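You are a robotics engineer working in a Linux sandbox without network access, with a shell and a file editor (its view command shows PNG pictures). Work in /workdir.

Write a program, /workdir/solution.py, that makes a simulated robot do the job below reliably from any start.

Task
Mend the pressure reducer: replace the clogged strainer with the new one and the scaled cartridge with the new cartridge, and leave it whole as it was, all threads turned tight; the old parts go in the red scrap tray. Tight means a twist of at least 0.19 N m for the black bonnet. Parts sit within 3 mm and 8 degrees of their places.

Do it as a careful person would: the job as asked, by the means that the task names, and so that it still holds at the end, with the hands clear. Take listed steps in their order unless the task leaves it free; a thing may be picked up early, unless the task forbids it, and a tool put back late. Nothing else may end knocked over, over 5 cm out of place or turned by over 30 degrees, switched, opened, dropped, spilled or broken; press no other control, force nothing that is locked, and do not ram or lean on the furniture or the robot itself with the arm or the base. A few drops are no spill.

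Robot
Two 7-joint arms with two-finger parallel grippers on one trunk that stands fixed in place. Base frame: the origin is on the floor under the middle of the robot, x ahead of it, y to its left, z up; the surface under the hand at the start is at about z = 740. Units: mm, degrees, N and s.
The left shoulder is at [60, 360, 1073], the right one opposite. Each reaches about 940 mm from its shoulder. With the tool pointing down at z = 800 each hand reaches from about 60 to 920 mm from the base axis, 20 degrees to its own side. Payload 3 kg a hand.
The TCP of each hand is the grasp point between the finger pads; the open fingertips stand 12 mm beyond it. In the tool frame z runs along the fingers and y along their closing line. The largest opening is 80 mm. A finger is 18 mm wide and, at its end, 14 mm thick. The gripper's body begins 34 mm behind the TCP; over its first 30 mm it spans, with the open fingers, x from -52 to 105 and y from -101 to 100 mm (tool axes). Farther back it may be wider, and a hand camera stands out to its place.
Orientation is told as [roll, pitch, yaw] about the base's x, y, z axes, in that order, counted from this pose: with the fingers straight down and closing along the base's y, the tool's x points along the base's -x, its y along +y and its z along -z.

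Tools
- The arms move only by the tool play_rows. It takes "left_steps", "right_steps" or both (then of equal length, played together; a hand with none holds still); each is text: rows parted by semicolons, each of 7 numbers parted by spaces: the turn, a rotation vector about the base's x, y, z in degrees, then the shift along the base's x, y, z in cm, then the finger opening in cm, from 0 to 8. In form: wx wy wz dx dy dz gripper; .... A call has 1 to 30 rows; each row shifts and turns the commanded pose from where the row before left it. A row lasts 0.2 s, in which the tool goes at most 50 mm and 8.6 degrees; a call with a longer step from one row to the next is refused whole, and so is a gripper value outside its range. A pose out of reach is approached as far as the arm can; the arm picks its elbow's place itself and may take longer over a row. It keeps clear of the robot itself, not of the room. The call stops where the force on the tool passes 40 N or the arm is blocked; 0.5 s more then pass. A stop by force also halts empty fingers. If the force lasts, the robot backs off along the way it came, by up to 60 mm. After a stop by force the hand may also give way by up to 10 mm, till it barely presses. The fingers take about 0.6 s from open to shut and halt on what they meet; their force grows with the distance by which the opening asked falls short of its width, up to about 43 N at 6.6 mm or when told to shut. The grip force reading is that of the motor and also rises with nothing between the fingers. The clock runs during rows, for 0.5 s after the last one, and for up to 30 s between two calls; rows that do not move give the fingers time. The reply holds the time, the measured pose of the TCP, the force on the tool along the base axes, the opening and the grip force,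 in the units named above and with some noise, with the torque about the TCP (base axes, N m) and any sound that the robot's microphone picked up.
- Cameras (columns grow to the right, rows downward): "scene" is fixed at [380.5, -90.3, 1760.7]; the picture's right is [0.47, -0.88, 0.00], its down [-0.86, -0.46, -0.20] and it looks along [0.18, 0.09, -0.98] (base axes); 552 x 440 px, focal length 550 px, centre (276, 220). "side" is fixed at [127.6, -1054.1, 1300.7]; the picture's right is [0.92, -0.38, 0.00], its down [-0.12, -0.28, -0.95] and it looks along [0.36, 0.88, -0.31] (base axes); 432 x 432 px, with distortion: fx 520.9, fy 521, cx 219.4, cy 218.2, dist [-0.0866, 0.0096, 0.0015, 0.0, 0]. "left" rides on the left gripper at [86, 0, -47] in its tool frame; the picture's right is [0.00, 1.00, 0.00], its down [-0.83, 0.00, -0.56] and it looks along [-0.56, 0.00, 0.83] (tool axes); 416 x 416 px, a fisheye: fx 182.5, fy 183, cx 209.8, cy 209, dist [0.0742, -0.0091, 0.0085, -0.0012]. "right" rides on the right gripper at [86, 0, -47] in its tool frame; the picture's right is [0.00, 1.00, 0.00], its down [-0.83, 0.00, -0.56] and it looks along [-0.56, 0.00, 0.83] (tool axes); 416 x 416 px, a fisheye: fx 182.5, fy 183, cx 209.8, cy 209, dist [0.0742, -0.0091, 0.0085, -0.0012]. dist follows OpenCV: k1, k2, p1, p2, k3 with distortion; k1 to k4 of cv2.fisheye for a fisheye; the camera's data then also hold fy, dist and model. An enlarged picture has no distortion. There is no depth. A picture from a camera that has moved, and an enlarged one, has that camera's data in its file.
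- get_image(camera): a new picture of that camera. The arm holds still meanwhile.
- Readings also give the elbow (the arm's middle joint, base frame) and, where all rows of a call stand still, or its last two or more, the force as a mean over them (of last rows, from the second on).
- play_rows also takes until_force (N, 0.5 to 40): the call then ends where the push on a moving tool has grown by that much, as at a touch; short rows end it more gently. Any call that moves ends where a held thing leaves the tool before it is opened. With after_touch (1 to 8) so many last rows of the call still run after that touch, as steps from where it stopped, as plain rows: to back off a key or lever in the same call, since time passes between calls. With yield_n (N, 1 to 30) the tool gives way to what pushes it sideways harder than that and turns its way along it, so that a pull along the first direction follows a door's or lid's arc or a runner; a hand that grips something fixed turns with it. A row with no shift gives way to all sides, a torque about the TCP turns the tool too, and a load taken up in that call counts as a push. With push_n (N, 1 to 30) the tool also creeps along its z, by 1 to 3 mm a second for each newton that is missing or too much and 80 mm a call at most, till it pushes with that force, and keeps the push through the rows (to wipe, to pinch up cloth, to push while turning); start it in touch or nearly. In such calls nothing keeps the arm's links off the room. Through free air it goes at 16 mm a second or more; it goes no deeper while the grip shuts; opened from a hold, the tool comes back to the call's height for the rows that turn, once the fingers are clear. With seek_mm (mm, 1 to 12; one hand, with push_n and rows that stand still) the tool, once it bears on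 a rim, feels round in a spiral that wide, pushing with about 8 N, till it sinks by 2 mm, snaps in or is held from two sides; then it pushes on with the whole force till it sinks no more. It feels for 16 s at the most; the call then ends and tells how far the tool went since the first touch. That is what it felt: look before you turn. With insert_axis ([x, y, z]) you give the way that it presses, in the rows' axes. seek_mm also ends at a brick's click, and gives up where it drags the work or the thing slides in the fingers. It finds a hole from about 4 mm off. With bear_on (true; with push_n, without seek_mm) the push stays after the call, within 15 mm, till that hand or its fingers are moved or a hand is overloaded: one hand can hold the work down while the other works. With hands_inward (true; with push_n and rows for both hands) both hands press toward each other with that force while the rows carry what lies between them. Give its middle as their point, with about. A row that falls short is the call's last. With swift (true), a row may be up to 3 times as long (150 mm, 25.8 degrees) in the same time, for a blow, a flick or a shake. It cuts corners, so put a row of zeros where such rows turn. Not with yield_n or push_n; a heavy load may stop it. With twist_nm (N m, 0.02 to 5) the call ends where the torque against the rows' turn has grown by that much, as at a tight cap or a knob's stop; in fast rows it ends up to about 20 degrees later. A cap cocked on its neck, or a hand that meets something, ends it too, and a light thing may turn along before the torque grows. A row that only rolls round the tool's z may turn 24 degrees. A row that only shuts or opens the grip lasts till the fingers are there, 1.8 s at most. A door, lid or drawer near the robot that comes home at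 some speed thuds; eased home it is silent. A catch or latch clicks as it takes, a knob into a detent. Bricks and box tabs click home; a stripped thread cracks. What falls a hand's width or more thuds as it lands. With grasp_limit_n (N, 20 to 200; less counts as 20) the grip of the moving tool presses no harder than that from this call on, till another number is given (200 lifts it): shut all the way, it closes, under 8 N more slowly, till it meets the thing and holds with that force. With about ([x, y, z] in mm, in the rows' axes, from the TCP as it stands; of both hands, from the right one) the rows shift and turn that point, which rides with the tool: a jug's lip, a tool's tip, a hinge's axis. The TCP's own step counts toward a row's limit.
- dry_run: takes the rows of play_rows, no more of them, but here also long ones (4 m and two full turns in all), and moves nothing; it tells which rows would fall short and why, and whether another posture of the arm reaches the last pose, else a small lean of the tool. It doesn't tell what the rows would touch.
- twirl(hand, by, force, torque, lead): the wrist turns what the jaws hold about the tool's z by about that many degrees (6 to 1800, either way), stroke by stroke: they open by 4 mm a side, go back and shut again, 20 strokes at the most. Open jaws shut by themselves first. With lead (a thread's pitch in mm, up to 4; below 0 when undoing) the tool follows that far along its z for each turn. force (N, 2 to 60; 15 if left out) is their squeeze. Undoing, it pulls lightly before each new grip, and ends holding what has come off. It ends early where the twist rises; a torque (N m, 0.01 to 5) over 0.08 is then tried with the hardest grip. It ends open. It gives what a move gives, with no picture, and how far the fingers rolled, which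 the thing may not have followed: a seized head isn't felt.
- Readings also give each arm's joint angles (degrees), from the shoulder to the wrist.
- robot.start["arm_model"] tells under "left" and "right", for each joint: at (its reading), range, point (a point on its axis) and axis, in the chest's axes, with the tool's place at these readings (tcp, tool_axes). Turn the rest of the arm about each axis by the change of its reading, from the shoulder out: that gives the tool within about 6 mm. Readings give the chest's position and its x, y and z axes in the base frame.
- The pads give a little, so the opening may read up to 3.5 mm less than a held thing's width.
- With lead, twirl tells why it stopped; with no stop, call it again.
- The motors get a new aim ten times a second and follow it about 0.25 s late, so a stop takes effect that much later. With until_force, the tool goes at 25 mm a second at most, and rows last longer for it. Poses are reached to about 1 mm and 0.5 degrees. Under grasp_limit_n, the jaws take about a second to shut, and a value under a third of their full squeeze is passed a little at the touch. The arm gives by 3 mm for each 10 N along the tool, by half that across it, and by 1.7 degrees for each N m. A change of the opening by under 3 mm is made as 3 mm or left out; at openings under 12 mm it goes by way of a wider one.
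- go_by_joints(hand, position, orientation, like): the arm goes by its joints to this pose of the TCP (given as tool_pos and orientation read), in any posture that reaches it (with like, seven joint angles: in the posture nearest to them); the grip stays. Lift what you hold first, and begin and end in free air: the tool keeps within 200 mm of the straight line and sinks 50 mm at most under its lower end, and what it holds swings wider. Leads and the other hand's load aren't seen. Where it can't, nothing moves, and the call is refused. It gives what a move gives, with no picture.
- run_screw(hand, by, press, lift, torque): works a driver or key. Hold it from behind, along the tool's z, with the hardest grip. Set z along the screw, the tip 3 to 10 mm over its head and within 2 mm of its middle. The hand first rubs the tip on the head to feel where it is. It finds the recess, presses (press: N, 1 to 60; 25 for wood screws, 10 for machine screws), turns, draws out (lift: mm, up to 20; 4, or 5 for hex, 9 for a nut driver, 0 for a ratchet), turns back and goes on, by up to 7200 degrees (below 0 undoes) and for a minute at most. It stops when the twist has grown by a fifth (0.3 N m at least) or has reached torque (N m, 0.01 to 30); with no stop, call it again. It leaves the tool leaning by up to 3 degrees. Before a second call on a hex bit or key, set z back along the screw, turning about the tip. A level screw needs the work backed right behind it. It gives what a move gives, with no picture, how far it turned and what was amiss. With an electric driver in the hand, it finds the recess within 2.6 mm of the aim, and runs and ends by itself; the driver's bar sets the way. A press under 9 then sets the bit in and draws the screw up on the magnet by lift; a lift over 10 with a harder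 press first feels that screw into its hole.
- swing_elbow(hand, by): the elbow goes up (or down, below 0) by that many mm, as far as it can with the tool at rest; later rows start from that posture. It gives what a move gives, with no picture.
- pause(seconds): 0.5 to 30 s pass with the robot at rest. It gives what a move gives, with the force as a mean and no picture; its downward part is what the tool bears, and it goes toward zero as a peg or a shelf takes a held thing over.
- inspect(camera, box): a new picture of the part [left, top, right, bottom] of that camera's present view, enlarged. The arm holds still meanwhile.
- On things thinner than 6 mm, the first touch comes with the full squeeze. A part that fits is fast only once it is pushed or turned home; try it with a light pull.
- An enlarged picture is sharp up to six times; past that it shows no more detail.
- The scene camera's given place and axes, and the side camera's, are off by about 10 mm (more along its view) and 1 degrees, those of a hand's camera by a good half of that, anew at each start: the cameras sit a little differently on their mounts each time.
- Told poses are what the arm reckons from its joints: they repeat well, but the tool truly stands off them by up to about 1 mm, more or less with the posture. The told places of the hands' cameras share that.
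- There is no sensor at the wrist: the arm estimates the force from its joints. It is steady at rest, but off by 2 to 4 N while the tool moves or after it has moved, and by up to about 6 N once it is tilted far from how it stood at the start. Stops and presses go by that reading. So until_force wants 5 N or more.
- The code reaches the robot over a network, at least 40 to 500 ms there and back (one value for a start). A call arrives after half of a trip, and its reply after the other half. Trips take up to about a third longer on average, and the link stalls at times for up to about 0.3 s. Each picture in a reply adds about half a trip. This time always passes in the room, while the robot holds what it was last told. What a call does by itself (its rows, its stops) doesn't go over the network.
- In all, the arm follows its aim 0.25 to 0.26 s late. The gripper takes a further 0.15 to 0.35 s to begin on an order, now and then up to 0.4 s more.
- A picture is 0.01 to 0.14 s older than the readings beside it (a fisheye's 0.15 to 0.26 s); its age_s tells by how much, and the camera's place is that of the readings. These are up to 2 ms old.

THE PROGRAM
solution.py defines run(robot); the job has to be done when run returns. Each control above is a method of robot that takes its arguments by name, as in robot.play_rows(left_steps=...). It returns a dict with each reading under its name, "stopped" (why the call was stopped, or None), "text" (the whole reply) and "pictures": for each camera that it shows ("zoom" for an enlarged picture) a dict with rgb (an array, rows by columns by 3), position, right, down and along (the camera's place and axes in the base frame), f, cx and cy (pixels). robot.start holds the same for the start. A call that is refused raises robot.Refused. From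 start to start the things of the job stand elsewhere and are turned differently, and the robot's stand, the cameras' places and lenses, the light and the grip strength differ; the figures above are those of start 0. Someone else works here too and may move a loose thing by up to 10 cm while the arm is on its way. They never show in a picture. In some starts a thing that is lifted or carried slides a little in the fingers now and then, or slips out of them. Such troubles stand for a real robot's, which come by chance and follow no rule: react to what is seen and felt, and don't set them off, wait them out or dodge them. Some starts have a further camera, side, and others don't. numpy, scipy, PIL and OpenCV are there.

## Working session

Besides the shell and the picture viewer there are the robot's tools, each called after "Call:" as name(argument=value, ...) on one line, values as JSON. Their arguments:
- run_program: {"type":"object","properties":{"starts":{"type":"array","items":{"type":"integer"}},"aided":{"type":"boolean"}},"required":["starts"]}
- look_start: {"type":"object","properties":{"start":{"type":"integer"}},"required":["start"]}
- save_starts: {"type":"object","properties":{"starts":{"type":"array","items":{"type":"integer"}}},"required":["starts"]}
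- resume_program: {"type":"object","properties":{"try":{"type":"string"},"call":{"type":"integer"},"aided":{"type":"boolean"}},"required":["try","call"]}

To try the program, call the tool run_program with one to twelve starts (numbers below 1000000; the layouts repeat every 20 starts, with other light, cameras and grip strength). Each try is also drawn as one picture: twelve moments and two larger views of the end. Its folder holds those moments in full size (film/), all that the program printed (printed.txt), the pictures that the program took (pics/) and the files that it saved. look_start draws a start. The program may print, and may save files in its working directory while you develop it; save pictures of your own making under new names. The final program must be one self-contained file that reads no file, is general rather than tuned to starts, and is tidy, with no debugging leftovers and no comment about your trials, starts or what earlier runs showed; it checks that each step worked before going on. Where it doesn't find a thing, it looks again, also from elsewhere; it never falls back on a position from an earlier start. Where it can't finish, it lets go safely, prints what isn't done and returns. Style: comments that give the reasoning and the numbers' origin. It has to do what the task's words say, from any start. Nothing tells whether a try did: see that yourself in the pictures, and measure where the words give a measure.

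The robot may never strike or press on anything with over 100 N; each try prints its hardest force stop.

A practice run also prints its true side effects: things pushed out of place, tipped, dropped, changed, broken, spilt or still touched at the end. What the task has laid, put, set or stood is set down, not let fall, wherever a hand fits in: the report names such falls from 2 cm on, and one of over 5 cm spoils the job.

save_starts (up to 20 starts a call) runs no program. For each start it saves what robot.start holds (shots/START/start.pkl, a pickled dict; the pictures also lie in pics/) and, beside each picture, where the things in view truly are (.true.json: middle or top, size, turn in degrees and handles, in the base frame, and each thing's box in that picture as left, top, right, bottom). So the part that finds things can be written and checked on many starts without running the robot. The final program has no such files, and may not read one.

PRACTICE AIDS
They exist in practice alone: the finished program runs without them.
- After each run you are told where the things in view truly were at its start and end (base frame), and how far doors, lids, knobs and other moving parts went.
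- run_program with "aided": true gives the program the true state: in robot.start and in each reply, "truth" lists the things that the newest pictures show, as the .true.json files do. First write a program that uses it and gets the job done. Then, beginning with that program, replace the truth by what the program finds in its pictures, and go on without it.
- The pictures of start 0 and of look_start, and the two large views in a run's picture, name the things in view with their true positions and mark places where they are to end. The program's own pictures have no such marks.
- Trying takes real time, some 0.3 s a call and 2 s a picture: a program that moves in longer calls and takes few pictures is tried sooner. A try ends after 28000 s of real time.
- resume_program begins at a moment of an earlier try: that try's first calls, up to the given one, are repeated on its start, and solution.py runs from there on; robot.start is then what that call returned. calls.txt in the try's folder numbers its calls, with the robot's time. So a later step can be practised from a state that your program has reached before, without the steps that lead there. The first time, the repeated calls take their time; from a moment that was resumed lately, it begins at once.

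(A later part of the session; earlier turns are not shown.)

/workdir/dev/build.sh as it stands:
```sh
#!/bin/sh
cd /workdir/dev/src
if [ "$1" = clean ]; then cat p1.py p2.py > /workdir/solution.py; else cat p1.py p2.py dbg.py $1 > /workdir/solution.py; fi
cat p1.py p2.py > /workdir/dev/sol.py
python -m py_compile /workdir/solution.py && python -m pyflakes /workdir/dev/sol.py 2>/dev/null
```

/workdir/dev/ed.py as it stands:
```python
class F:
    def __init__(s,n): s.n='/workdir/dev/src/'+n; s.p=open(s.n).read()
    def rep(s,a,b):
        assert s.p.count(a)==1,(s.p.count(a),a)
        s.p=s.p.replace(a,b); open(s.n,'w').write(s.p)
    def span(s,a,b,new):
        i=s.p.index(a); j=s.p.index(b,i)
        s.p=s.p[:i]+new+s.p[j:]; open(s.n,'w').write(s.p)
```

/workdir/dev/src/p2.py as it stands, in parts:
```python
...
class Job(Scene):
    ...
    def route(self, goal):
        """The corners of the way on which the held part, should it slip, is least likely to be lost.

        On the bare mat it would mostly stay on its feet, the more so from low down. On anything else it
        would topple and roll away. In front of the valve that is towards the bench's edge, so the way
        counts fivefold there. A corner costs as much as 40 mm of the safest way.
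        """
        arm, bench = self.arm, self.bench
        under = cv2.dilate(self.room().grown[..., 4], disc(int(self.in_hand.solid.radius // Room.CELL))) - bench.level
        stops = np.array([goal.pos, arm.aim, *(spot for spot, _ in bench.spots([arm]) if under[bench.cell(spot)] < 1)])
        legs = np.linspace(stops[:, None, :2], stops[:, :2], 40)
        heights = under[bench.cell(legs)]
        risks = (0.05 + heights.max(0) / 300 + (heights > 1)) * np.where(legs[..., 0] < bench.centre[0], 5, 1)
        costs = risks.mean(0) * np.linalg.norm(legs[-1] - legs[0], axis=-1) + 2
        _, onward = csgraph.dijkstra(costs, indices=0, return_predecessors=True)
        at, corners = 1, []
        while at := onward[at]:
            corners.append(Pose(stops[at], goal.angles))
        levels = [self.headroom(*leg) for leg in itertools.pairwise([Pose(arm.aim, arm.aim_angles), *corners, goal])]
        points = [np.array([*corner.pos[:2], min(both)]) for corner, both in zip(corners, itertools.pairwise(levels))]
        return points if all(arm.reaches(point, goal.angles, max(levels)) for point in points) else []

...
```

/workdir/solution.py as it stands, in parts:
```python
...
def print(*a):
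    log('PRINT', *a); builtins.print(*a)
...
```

```bash
cd /workdir/dev && sed -n 400,765p src/p2.py
```

```text
    def take_arm_for(self, point):
        """The right arm does the job. The left one only fetches what has got out of its reach."""
        arm = self.left if point[1] > 0 and not self.right.handy(point) else self.right
        if arm is not self.arm and not self.held:
            self.travel(self.arm.rest, [0, 0, 0])
            self.arm = arm

    def view(self, picture):
        arm = self.arm
        return View(picture, arm.mount, Hand(arm.pos, arm.rot, arm.gap), arm.mat)

    def wide(self):
        arm = self.arm
        picture = self.robot.get_image(camera=arm.side)['pictures'][arm.side]
        if self.bench is None:
            arm.mat = mat_colour(picture)
        arm.last_wide = self.view(picture)
        return arm.last_wide

    def zoom(self, body):
        """An enlarged view, 110 mm wide or more: finer detail than that isn't in the outlines."""
        arm, old = self.arm, self.arm.last_wide   # the camera rides on the hand, so an older view can aim it
        centre = old.hand.pos + (body.centre - arm.pos) @ arm.rot @ old.hand.rot.T
        size, half = old.rgb.shape[0], max(55, body.solid.height / 2 + 20)
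        side = int(np.clip(2 * old.picture['f'] * math.atan(half / math.dist(centre, old.eye)), size / 6, size * 0.6))
        left, top = (int(at) for at in np.clip(old.project(centre) - side / 2, 0, size - side))
        reply = self.robot.inspect(camera=arm.side, box=[left, top, left + side, top + side])
        return self.view(reply['pictures']['zoom'])

    def look_from(self, pos, angles):
        """Takes the hand there, or higher if something is in the way. False if that is out of reach."""
        shape = self.shape(self.arm.opening) @ attitude(angles).T
        pos = pos + UP * max(0, self.room().rise(pos + shape)[-1] + 15, self.free_height() - pos[2])
        if reached := self.arm.reaches(pos, angles, 0):
            self.travel(pos, angles)
        return reached

    def views(self, near):
        """Wide views: from where the hand is, from over that point, and from one vantage after another."""
        yield self.wide()
        for pos in (np.array([near[0] + 40, near[1], self.bench.level + 190]), *(self.bench.centre + VANTAGES)):
            self.take_arm_for(pos)
            if self.look_from(pos, [0, 0, 0]):
                yield self.wide()

    def measure(self, name, span=(8, 8, 4), tilt=3):
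        """Corrects the place of a thing from a close look. False if it doesn't show there."""
        guess = self.things[name]
        if guess.upright:
            guess = Body.about(guess.solid, guess.centre, UP)
        body, score = fit(self.zoom(guess), guess, self.others(name), np.diag(span), tilt)
        if score > SURE:
            self.things[name] = body
        return score > SURE

    def measure_held(self):
        """Corrects how the part sits in the fingers. It can slide along the pads, but not across them."""
        guess, arm = self.carried(), self.arm
        view = self.zoom(guess)
        for span, tilt in (((7, 2, 8), 3), ((12, 2, 14), 10)):
            body, score = fit(view, guess, self.others(self.held), arm.rot @ np.diag(span), tilt)
            if score > SURE:
                self.in_hand = body.carried(arm.rot.T, -arm.pos @ arm.rot)
                break
        return self.carried()

    def lose(self, name):
        self.lost[name] = self.things.pop(name)

    def glance(self):
        """Before the hand goes down: someone may have moved a loose part that stands near."""
        view = self.wide()
        for name, body in self.loose().items():
            if name in self.doubted or self.in_tray(body) or np.linalg.norm((body.centre - self.arm.pos)[:2]) > 160:
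                continue
            others = self.others(name)
            shows = view.sees(body.skin(23), [body, *others]).mean() > 0.2   # nearly half of its near side
            if shows and (view.likeness(body, others) or 0) < 0.2 and not self.measure(name):
                self.doubted.add(name)
                self.lose(name)
                raise Trouble(f'the {name} may have been moved')

    def possible(self, name, body):
        """What stands in the valve shows many rims that could pass for a part, but none gets below its seat."""
        return not self.in_valve(body, 25) or body.skin(23)[:, 2].min() > self.seated(name).foot[2] - 5

    def confirm(self, name, body):
        """From far off, a corner of the leaflet or a fitting can look like a part. So it is looked at
        from close by: from other sides if something is in front, and leaning back if it is far out."""
        self.lost[name] = body
        self.take_arm_for(body.centre)
        arm = self.arm
        bearing = math.degrees(math.atan2(*arm.offset(body.centre)[::-1]))
        for angles in ([0, 0, 0], [0, -30, bearing], [0, 0, 90 * arm.mirror], [0, 0, 180 * arm.mirror]):
            if self.look_from(body.centre - 100 * attitude(angles)[:, 2], angles):
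                seen, score = identify(self.zoom(body), body, self.others(name))
                if score > SURE + 0.1 and self.possible(name, seen):
                    self.things[name] = seen.reversed() if name in REVERSIBLE and seen.tilt > 90 else seen
                    del self.lost[name]
                    return True
        return False

    def recheck(self, name):
        """Looks whether the part is still where it was left. If not, it counts as lost."""
        body = self.things.pop(name)
        self.confirm(name, body)

    def find(self, name, region):
        """Looks for a lost part where it was, back in its seat, and wherever it could rest in that region."""
        part, bench, last = PARTS[name], self.bench, self.lost[name]
        ground = bench.ground.copy()
        ground[..., 2] = bench.room([], clutter=0).grown[..., 0]
        ground = ground[region & (ground[..., 2] < bench.level + 10)]
        for body in self.loose().values():
            ground = ground[np.linalg.norm((ground - body.centre)[:, :2], axis=1) > body.solid.radius]
        if part.key == 'red':   # a corner of the tray would pass for it
            ground = ground[within(ground, *bench.tray, TRAY_HALF) < -8]
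        refuted = []
        for view in self.views(last.centre):
            others, found = self.others(name), []
            for guess in (last, self.seated(name, 4), *suggestions(view, part, ground, [UP], 1),
                          *suggestions(view, part, ground, FEW_AXES, 4)):
                fresh = all(math.dist(guess.centre, body.centre) > 8 for body, _ in found + refuted)
                if fresh and (view.likeness(guess, others) or 0) > 0.1:
                    found.append(identify(self.zoom(guess), guess, others))
                    if found[-1][1] > SURE + 0.2:
                        break
            # A doubtful one is only followed up if it is the best in this view.
            for rank, (body, score) in enumerate(sorted(found, key=lambda result: -result[1])):
                fresh = all(math.dist(body.centre, other.centre) > 8 for other, _ in refuted)
                placed = region[bench.cell(body.centre)] and self.possible(name, body)
                if fresh and placed and score > SURE - 0.1 * (rank == 0):
                    if self.confirm(name, body):
                        return True
                    self.lost[name] = last
                    refuted.append((body, score))
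        return False

    def find_lost(self):
        while self.lost:
            name, last = next(iter(self.lost.items()))
            if not self.find(name, self.bench.top & ~ndimage.binary_dilation(self.bench.clutter, disc(2))):
                if name == self.fallen or not (self.in_valve(last) or self.in_tray(last)):
                    raise GiveUp(f'the {name} is nowhere to be seen')
                self.things[name] = self.lost.pop(name)   # it has gone nowhere else, so it is hidden there
            if name == self.fallen:
                # In its fall it may have knocked the top part off the valve.
                self.fallen = None
                stack = [other for other in self.things if other in PARTS and other not in self.loose()]
                if stack and name not in stack:
                    self.recheck(max(stack, key=lambda other: self.things[other].skin(61)[:, 2].max()))

    def find_tray(self):
        bench = self.bench
        for view in self.views(bench.tray.centre if bench.tray else bench.centre):
            if tray := fit_tray(view, bench.ground, self.others('tray')):
                bench.tray = tray
                return
        raise GiveUp('the scrap tray is nowhere to be seen')

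    def find_bonnet(self):
        """From 340 mm up, above all that stands on the bench, over the middle and then to the sides."""
        arm, part = self.arm, PARTS['bonnet']
        ground = lattice(np.arange(300, 850, 4), np.arange(-500, 500, 4), [NOMINAL_BENCH + part.seat])
        for x, y in ((620, -30), (560, 130), (560, -200), (700, -100)):
            arm.go([x, y * arm.mirror, NOMINAL_BENCH + 340], [0, 0, 0], step=35)
            wide = self.wide()
            for guess in suggestions(wide, part, ground, [UP], 3) if arm.mat is not None else []:
                view = self.zoom(guess)
                body, score = fit(view, guess, [], frame(unit(guess.centre - view.eye)) @ np.diag([14, 14, 40]), 1)
                if score > SURE:
                    return view, body
        raise GiveUp('the pressure reducer is nowhere to be seen')

    def find_valve(self):
        """Gives the point of the bench under the valve. Seeing the bonnet from many sides tells that,
        and how the camera truly sits."""
        arm, (view, bonnet) = self.arm, self.find_bonnet()
        sightings = [(view, bonnet.centre)]
        # Turns tell the camera's place across the tool, leans along it. The last number is the distance.
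        for roll, yaw, away in ((0, 0, 190), (0, -50, 130), (30, 0, 130), (-30, 0, 130), (0, 0, 85),
                                (0, 60, 110), (0, 120, 110), (0, 180, 110)):
            angles = arm.mirror * np.array([roll, 0, yaw])
            with contextlib.suppress(OutOfReach):
                arm.go(bonnet.centre - away * attitude(angles)[:, 2], angles)
            view = self.zoom(bonnet)
            seen, score = fit(view, bonnet, [], np.diag([12, 12, 12]), 1)
            if score > SURE:
                sightings.append((view, seen.centre))
                arm.mount, centre = calibrate(sightings)
                bonnet = Body.about(BONNET, centre, UP)
        if len(sightings) < 7:
            raise Trouble('the camera could not be calibrated')
        arm.go([*arm.aim[:2], NOMINAL_BENCH + 300], [0, 0, 0])
        return bonnet.foot - UP * PARTS['bonnet'].seat

    def choose(self, poses, room, shape, pitches=()):
        """The best pose that is clear and in reach, at those other pitches too, or None.
        A short turn of the wrist counts a little."""
        now = self.arm.aim_angles[2]
        poses = [Pose(pos, angles, cost + 0.02 * abs(angles[2] - now) + 0.01 * abs(angles[2]))
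                 for pos, angles, cost in poses]
        for _, pose in itertools.islice(ranked(poses, room, shape), 60):
            (roll, pitch, yaw), height = pose.angles, max(pose.pos[2] + 60, self.free_height())
            if all(self.arm.reaches(pose.pos, [roll, each, yaw], height) for each in (pitch, *pitches)):
                return pose
        return None

    def feel_bench(self):
        """The camera tells heights to 2 mm, and the fingertips have no more than that to spare. So they
        touch the mat. Gives its level."""
        arm, bench = self.arm, self.bench
        arm.opening = 20
        poses = [Pose(spot + 22 * UP, np.array([0, 0, yaw]), cost)   # the fingertips start 10 mm over the mat
                 for spot, cost in bench.spots([arm]) for yaw in (0, 90)]
        if pose := self.choose(poses, self.room(), hand_shape(arm.opening) + 8 * UP):
            self.travel(pose.pos + UP * max(PARTS[name].solid.height for name in NEW), pose.angles)
            self.glance()
            if arm.go(pose.pos, step=4, until_force=8):
                raise Trouble('the hand met something on the way down')
            touched = arm.go(pose.pos - 16 * UP, step=1, until_force=6)
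            arm.go(arm.pos - 3 * UP, step=1)   # the stop lets the hand ease off; this presses with 9 N at most
            level = arm.pos[2] - 12
            arm.go(pose.pos)
            if touched and abs(level - bench.level) < 4.5:
                return level
        return bench.level   # something was under the fingers, so the camera's word has to do

    def survey(self):
        """Maps the bench. Nothing is taken apart unless all that the job needs is at hand."""
        left, right, centres, views = self.left, self.right, {}, []
        self.bench, self.things, self.lost = None, {}, {}
        self.arm.rise(NOMINAL_BENCH + 300)
        for self.arm, other in ((left, right), (right, left)):
            other.go(other.rest, [0, 0, 0], step=35)
            centres[self.arm] = centre = self.find_valve()
        for vantage in reversed(VANTAGES[:4]):
            right.go(centre + vantage, step=30)
            views.append(self.wide())
        self.bench = bench = Bench(centre, views)
        self.things = {name: self.seated(name) for name in PARTS if name not in NEW}
        self.things['valve'] = Body(VALVE, centre + UP * VALVE_FOOT)
        self.things['pipes'] = Body.about(PIPES, centre + UP * PIPES_HEIGHT, direction(90, bench.pipe_heading))
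        self.find_tray()
        bench.clutter &= within(bench.ground, *bench.tray, TRAY_HALF) < -14
        for name in NEW:
            self.lost[name] = Body(PARTS[name].solid, centre)
            if not self.find(name, bench.top):
                raise GiveUp(f'the {name} is nowhere to be seen')
            bench.explain(self.things[name])
        self.take_arm_for(centre)
        # All heights, and both cameras, are corrected by what the fingers feel.
        level = self.feel_bench()
        for arm, seen in centres.items():
            arm.mount[:3] += UP * (level - seen[2]) @ arm.last_wide.told
        rise = UP * (level - bench.level)
        bench.centre, bench.ground = centre + rise, bench.ground + rise
        bench.tray = Tray(bench.tray.centre + rise, bench.tray.heading)
        self.things = {name: body.carried(np.eye(3), rise) for name, body in self.things.items()}


# -------------------------------------------------------------------------------------------- job

# The steps in the leaflet's order.
TAKE_OFF = [('take off', name) for name in ('bonnet', 'spring plate', 'spring', 'slip ring')]
SCRAP = [('scrap', name) for name in OLD]
REBUILD = [('fit', name) for name in (*NEW, 'slip ring', 'spring', 'spring plate', 'bonnet')] + [('tighten', 'bonnet')]


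class Job(Scene):
    """Plans the grasps and the places for the parts, and works through the steps."""

    def __init__(self, robot):
        super().__init__(robot)
        self.emptied, self.tight = False, False
        self.fit_grip = False   # whether the right hand took the held part upright, by its hold
        self.spurned = []       # points of the mat where a part was set down and didn't stand
        self.pushes = 0         # how often in a row a part has had to be pushed

    # Planning

    def room_for(self, body, without=None):
        """The room without the body itself, and without the valve if it stands in that."""
        stacked = body.upright and self.in_valve(body)
        return self.bench.room([other for other in self.things.values() if other is not body and other is not without
                                and not (stacked and self.in_valve(other))])

    def placings(self, point, tilt=0):
        """Poses that set the held part on that point, as near to that tilt as the bench lets the gripper
        lean. A lean under 2 degrees is mere noise."""
        lean, floor = lean_of(self.in_hand.axis), self.bench.level - point[2]
        fingers, options = hand_shape(0)[len(GRIPPER):], []
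        for pitch in np.linspace(lean if abs(lean) > 2 else 0, -math.copysign(50, lean), 120):
            rot = attitude([0, pitch, 0])
            body = self.in_hand.carried(rot, 0)
            rise = max(body.solid.rest(body.axis) - body.centre[2], floor + 0.2 - (fingers @ rot[2]).min())
            if rise + (GRIPPER @ rot[2]).min() > floor + 2:
                options.append((abs(body.tilt - tilt), pitch, [-body.foot[0], -body.foot[1], rise]))
        _, pitch, offset = min(options)
        return [Pose(point + turn([0, 0, yaw]) @ offset, np.array([0, pitch, yaw])) for yaw in self.arm.mirror * YAWS]

    def setting_shape(self):
        """The hand as it lets go, with its part; all 1 mm up, since the part is meant to touch."""
        return self.shape(opening_for(self.held)) - UP

    def elbow_room(self, extra):
        """How well the hand gets at all the loose parts and into the tray, with extra bodies standing about."""
        scrapped = {name: Body(PARTS[name].solid, end) for name, end in zip(OLD, self.bench.tray_ends())}
        wanted = {**scrapped, **self.loose(), **extra}
        bodies, total = {*self.things.values(), *wanted.values()}, 0
        for name, body in wanted.items():
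            best = next(ranked(grasps(name, body), self.bench.room(bodies - {body}), fingers_for(name)), None)
            total += min(best[0], AMPLE) if best else -100
        return total

    def held_at(self, pose):
        return self.in_hand.carried(attitude(pose.angles), pose.pos)

    def left_at(self, pose):
        """The held part, let go in that pose. If it leans by over 15 degrees it may fall back."""
        body = self.held_at(pose)
        return body.toppled() if body.tilt > 15 else body

    def demands(self, tilt):
        """Yields what a parking place should allow for, as the hand's points and its further pitches.

        A part that ends up lying is taken again with the hand leaning towards its top, so there should
        be room for that as well. Where there is none, room for letting go has to do.
        """
        shape, fingers = self.setting_shape(), fingers_for(self.held)
        first = self.placings(self.bench.centre, tilt)[len(YAWS) // 2]
        if (body := self.left_at(first)).tilt > 15:
            alike = [pose for pose in grasps(self.held, body, self.arm.mirror)
                     if abs(pose.angles[2] - first.angles[2]) < 45]
            bare = Room(self.bench.centre, np.zeros((1, 1), np.float32))
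            for _, again in itertools.islice(ranked(alike, bare, fingers), 1):
                points = (again.pos - first.pos + fingers @ attitude(again.angles).T) @ attitude(first.angles)
                yield np.vstack([shape, points]), [again.angles[1]]
        yield shape, []

    def parking_place(self, tilt, shape, pitches):
        """A point of the mat, and a pose for it, that leave the hand room at this part and the others; or None."""
        bench, solid = self.bench, self.in_hand.solid
        room, ample = self.room(), self.elbow_room({}) + AMPLE - 0.1
        ways = [(pose.pos - bench.centre, pose.angles, self.left_at(pose).centre - bench.centre)
                for pose in self.placings(bench.centre, tilt)]
        fallen = [body.centre for body in self.loose().values() if not body.upright and not self.in_tray(body)]
        places, rated = [], []
        for spot, cost in bench.spots([self.arm, self.right]):
            cost += sum(0.2 * max(0, SWEEP - math.dist(spot, centre)) for centre in fallen)
            cost += 5 * sum(math.dist(spot, other) < 40 for other in self.spurned)
            poses = [Pose(spot + pos, angles, cost) for pos, angles, end in ways
                     if bench.inland[bench.cell(spot + end)] > MARGIN - Room.CELL]
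            if room.clearance(Body(solid, spot + UP).skin(61)) > 8:
                places += [(merit, spot, poses) for merit, _ in itertools.islice(ranked(poses, room, shape), 1)]
        for _, spot, poses in sorted(places, key=lambda place: -place[0])[:100]:
            left = self.elbow_room({self.held: Body(solid, spot)})
            rated.append((left, spot, poses))
            if left >= ample and (pose := self.choose(poses, room, shape, pitches)):
                return spot, pose
        for _, spot, poses in sorted(rated, key=lambda place: -place[0])[:10]:
            if pose := self.choose(poses, room, shape, pitches):
                return spot, pose
        return None

    def route(self, goal):
```

```bash
cd /workdir/dev && sed -n 833,1121p src/p2.py
```

```text
    def pick(self, name):
        """Takes the part, or one that is in its way, after a last look from right over it."""
        self.take_arm_for(self.things[name].centre)
        name, pose = self.plan_pick(name)
        arm, body = self.arm, self.things[name]
        arm.opening = opening_for(name)
        self.travel(self.hover(body, pose.pos), pose.angles)
        self.glance()
        if not self.measure(name, tilt=3 if body.upright else 6):
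            self.lose(name)
            raise Trouble('it is not where it was')
        body = self.things[name]
        alike = [other for other in grasps(name, body, arm.mirror) if np.linalg.norm(other.angles - pose.angles) < 8]
        if not (pose := next(ranked(alike, self.room_for(body), fingers_for(name)), [0, None])[1]):
            raise Trouble('it needs another grasp')
        arm.go([*pose.pos[:2], arm.aim[2]], pose.angles)
        if arm.go(pose.pos, step=4, until_force=8):
            if arm.pos[2] > pose.pos[2] + 2.5:
                self.lose(name)
                raise Trouble('the fingers met something')
            arm.go(arm.pos + 1.2 * UP, pose.angles)
        x, y, z = ((body.skin(1) - pose.pos) @ attitude(pose.angles)).T
        self.width = 2 * abs(y[(abs(x) < 9) & (abs(z - PAD) < 9)]).max(initial=0)
        arm.grip(0)
        self.held, self.fit_grip = name, self.things.pop(name).upright and arm is self.right
        self.in_hand = body.carried(arm.rot.T, -arm.pos @ arm.rot)
        if name in REVERSIBLE and self.in_hand.axis[2] > 0:
            self.in_hand = self.in_hand.reversed()
        if not self.gripping():
            raise Trouble('the fingers missed it')

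    def bring_over(self, pose):
        """Carries the held part over that pose, and clear of all that is under it there."""
        over = max(0, self.room().rise(self.held_at(pose).skin(23))[1])
        goal = Pose(pose.pos + UP * (over + SLIDE), pose.angles)
        for point in self.route(goal):
            self.travel(point, goal.angles)
            self.glance()
        self.travel(goal.pos, goal.angles)

    def lower(self, point, tilt=0):
        """Lowers the held part onto that point until it touches. Gives how far short it ended."""
        arm = self.arm
        self.measure_held()
        pos, angles, _ = min(self.placings(point, tilt), key=lambda pose: abs(pose.angles[2] - arm.aim_angles[2]))
        pos = pos + arm.aim - arm.pos
        arm.go([*pos[:2], arm.aim[2]], angles, step=4)
        # At 7.5 mm a second the stop comes within 2 mm, or 6 N, of the touch.
        arm.go(pos - 1.5 * UP, step=1.5, until_force=6)
        return self.height_over(point)

    def height_over(self, point):
        body = self.measure_held()
        return body.centre[2] - body.solid.rest(body.axis) - point[2]

    def release(self):
        """Takes the load off, lets go, rises, and looks how the part stands."""
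        arm, name, body = self.arm, self.held, self.carried()
        arm.go([*arm.aim[:2], max(arm.aim[2], arm.pos[2]) + 0.4])
        arm.grip(opening_for(name))
        self.held, self.things[name] = None, Body(body.solid, body.foot) if body.tilt < TIPPING else body.toppled()
        arm.rise(self.hover(body, arm.aim)[2])
        if not self.measure(name, (7, 7, 7), 6):
            self.lose(name)

    def park(self):
        """Stands the held part on the mat. If it is held too much askew for that, it is laid down."""
        name, best = self.held, self.held_at(self.placings(self.bench.centre)[0])
        tilt = best.toppled().tilt if best.tilt > TIPPING else 0
        for demand in self.demands(tilt):
            if place := self.parking_place(tilt, *demand):
                break
        else:
            raise Trouble(f'there is no room for the {name} on the mat')
        spot, pose = place
        self.bring_over(pose)
        self.glance()
        if self.lower(spot, tilt) > 6:
            self.bench.clutter |= np.linalg.norm(self.bench.ground - spot, axis=-1) < 15
            raise Trouble('it met something on the way down')
        self.release()
        if not self.is_done('take off', name):
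            self.spurned.append(spot)

    def scrap(self):
        """Stands the held part in the tray, after a look whether that is still in its place."""
        bench = self.bench
        # If the other part lies in the way, this one is laid on top of it.
        for over, end in itertools.product((0, 20, 40), bench.tray_ends()):
            if pose := self.choose(self.placings(end + UP * over), self.room(), self.setting_shape()):
                break
        else:
            raise GiveUp(f'there is no room for the {self.held} in the tray')
        self.bring_over(pose._replace(pos=pose.pos + UP * TRAY_HEIGHT))
        before = bench.tray_ends()
        self.find_tray()
        if max(min(math.dist(end, old) for old in before) for end in bench.tray_ends()) > 5:
            raise Trouble('the tray has been moved')
        self.glance()
        self.bring_over(pose)
        if self.lower(end) > over + 15:
            raise Trouble('it met something on the way down')
        self.release()

    def fit(self):
        """Sets the held part in its seat; the bonnet on its thread."""
        name, arm = self.held, self.arm
        part, target = PARTS[name], self.seated(name, THREAD_LENGTH * (name == 'bonnet'))
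        if pose := self.choose(self.placings(target.foot), self.room_for(target), fingers_for(name)):
            self.bring_over(pose)
            # What guides it is seen from the same posture as the part, so the arm's own error drops out.
            self.measure(part.onto, (3, 3, 3), 1)
            guide = self.things[part.onto]
            seat = np.array([*(guide.foot + guide.axis * guide.solid.height)[:2], target.foot[2]])
            short = self.lower(seat)
            if short > part.doubt:
                arm.play([[0] * 6] * 5, push_n=5, seek_mm=2.5, insert_axis=[0, 0, -1])
                short = self.height_over(seat)
            if short <= part.doubt:
                self.release()
                return
        print(f'{name}: it does not go home as it is held')
        self.park()

    def on_thread(self, body):
        highest = self.seated('bonnet', THREAD_LENGTH + PARTS['bonnet'].doubt)
        return self.in_valve(body) and body.tilt < 5 and body.foot[2] < highest.foot[2]

    def holds_on_thread(self):
        return self.held == 'bonnet' and self.on_thread(self.carried())

    def regrip(self, yaw, opening, **options):
        """Lets go of the bonnet, turns the hand back round it to that yaw, and closes to that opening."""
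        arm = self.arm
        arm.grip(self.width + 12)
        arm.go(angles=[0, 0, arm.aim_angles[2]])
        arm.go(angles=[0, 0, yaw], swing=22)
        arm.grip(opening, **options)

    def unscrew(self):
        """Turns the bonnet out as far as its height asks for; a light pull then tells that it is free.
        One that has fallen back only rests on the thread and would jam if turned, so it is pulled first."""
        arm = self.arm
        loose = self.seated('bonnet', THREAD_LENGTH).foot[2]
        for pulls in range(4):
            missing = max(loose - self.measure_held().foot[2], 0)
            goal = arm.aim[2] + (missing + 0.4 if pulls or missing > THREAD_LENGTH / 2 else 0)
            while arm.aim[2] < goal:
                self.regrip(YAWS[0], 0)
                arm.go(arm.aim + UP * THREAD_PITCH * np.ptp(YAWS) / 360, [0, 0, YAWS[-1]], swing=15)
            pos, angles = arm.aim, arm.aim_angles
            if not arm.go(pos + 10 * UP, step=2, until_force=10):
                return
            arm.go(pos, angles)
        raise GiveUp('the bonnet does not come off')

    def take_off(self):
        if self.holds_on_thread():
            self.unscrew()
        self.park()

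    def feel_twist(self):
        """The twist that the bonnet bears. It is reckoned from the joints, so it counts from that of the
        open hand; and it sags each time the pads slip, so three readings in seven have to reach it."""
        arm, twists = self.arm, []
        self.regrip(96, self.width + 12)
        arm.go(angles=[0, 0, 90], swing=3)
        idle = arm.torque[2]
        arm.grip(0)
        for yaw in range(84, 47, -6):
            arm.go(angles=[0, 0, yaw], swing=3)
            twists.append(arm.torque[2] - idle)
        return sorted(twists)[-3]

    def tighten(self):
        """Turns the bonnet home, in half turns: the thread takes seven, and as many again are allowed.

        Under a squeeze of 28 N the pads slip at 0.6 N m and so spare the thread. The twist reading strays
        by 0.3 N m, so it only counts once the bonnet is seen to be well down the thread and to sink no
        more: a half turn lowers a loose one by 1 mm, and the camera tells that to 0.2 mm. It then has
        to bear 0.25 N m, a third more than the task asks.
        """
        arm, home, before = self.arm, self.seated('bonnet').foot[2], math.inf
        hold = arm.aim[2] - self.carried().foot[2]
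        for _ in range(14):
            self.regrip(140, 0, grasp_limit_n=28)
            foot = self.measure_held().foot[2]
            if foot < home + THREAD_LENGTH / 2 and before - foot < 0.35 and (twist := self.feel_twist()) > 0.25:
                print(f'The bonnet sinks no more and bears a twist of {twist:.2f} N m.')
                self.tight = True
                self.release()
                return
            before = foot
            arm.go([*arm.aim[:2], max(foot - THREAD_PITCH / 2, home) + hold], [0, 0, -40], swing=12)
        raise GiveUp('the bonnet does not turn tight')

    # The whole

    def is_done(self, verb, name):
        """Whether the part was last seen as that step leaves it."""
        body = self.things.get(name)
        if body is None:
            return False
        if verb == 'take off':
            return body.upright and not self.in_valve(body)
        if verb == 'scrap':
            return self.in_tray(body)
        if name == 'bonnet':
            return self.on_thread(body) and (self.tight or verb == 'fit')
        off = body.foot - self.seated(name).foot
        return abs(off[2]) < PARTS[name].doubt and np.linalg.norm(off[:2]) < 4 and body.tilt < 7

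    def undone(self):
        steps = SCRAP + REBUILD if self.emptied else TAKE_OFF + SCRAP
        return [step for step in steps if not self.is_done(*step)] + ([] if self.emptied else REBUILD)

    def recover(self):
        """After a trouble: opens fingers that hold nothing or can't lift it, and rises."""
        arm = self.arm
        arm.read(self.robot.pause(seconds=2))
        if self.held and (not self.gripping() or self.holds_on_thread()):
            self.lost[self.held], self.fallen, self.held = self.carried(), self.held, None
        if not self.held:
            arm.grip(min(80, max(arm.opening, arm.gap + 20)))
        arm.rise(arm.aim[2] + 30, step=8)

    def work_through(self, steps):
        """Works on the first step that isn't done, or has come undone, till all are; with 30 goes to spare."""
        doing = {'take off': self.take_off, 'scrap': self.scrap, 'fit': self.fit, 'tighten': self.tighten}
        troubled = False
        for _ in range(len(steps) + 31):
            try:
                if troubled:
                    troubled = False
                    self.recover()
                self.arm.unwind()
                self.find_lost()
                verb, name = next((step for step in steps if not self.is_done(*step)), (None, None))
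                if verb is None:
                    return
                if not self.held:
                    self.pick(name)
                # A part that lay, or was only in the way, is first stood on the mat.
                doing[verb]() if self.held == name and self.fit_grip else self.park()
                self.doubted.clear()
            except Trouble as trouble:
                print(f'Trouble: {trouble}')
                troubled = True
        raise GiveUp('it keeps going wrong')

    def mend(self):
        for _ in range(4):
            try:
                self.survey()
                break
            except Trouble as trouble:
                print(f'Trouble: {trouble}')
        else:
            raise GiveUp('the bench could not be mapped')
        self.work_through(TAKE_OFF + SCRAP)
        self.emptied = True
        self.work_through(REBUILD)
        for name in OLD:
            self.recheck(name)
        self.work_through(SCRAP)

    def withdraw(self):
        """Sets down what the hand still holds, on the mat or else right where it is, and lifts the hand clear."""
        arm, hitches = self.arm, (Trouble, GiveUp, self.robot.Refused)
        with contextlib.suppress(*hitches):
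            if self.held and self.gripping() and not self.holds_on_thread():
                self.park()
        with contextlib.suppress(*hitches):
            if self.held and self.gripping():
                arm.go([*arm.aim[:2], self.bench.level + 12], step=2, until_force=6)
        with contextlib.suppress(*hitches):
            if self.held:
                arm.grip(80)
            arm.rise(NOMINAL_BENCH + 300)


def run(robot):
    job = Job(robot)
    try:
        job.mend()
        print('Done.')
    except Exception as reason:   # whatever it was, the hand must not be left holding a part
        print(f'Stopped: {reason}. Not done:', ', '.join(f'{verb} the {name}' for verb, name in job.undone()))
    job.withdraw()
```

```bash
cd /workdir/dev && python - <<'E'
from ed import F
f=F('p2.py')
f.rep("A corner costs as much as 40 mm of the safest way.","A corner costs as much as 80 mm of the safest way.")
f.rep("np.linalg.norm(legs[-1] - legs[0], axis=-1) + 2\n","np.linalg.norm(legs[-1] - legs[0], axis=-1) + 4\n")
E
grep -n "80 mm of the safest\|axis=-1) + 4" src/p2.py; ./build.sh clean; awk 'length>120' sol.py; cp sol.py clean_054.py; cmp sol.py ../solution.py && echo same; cd .. && python -c "import solution; print('ok')"; grep -n "open(\|pickle\|truth" solution.py
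```

```text
770:        counts fivefold there. A corner costs as much as 80 mm of the safest way.
778:        costs = risks.mean(0) * np.linalg.norm(legs[-1] - legs[0], axis=-1) + 4
same
ok
```

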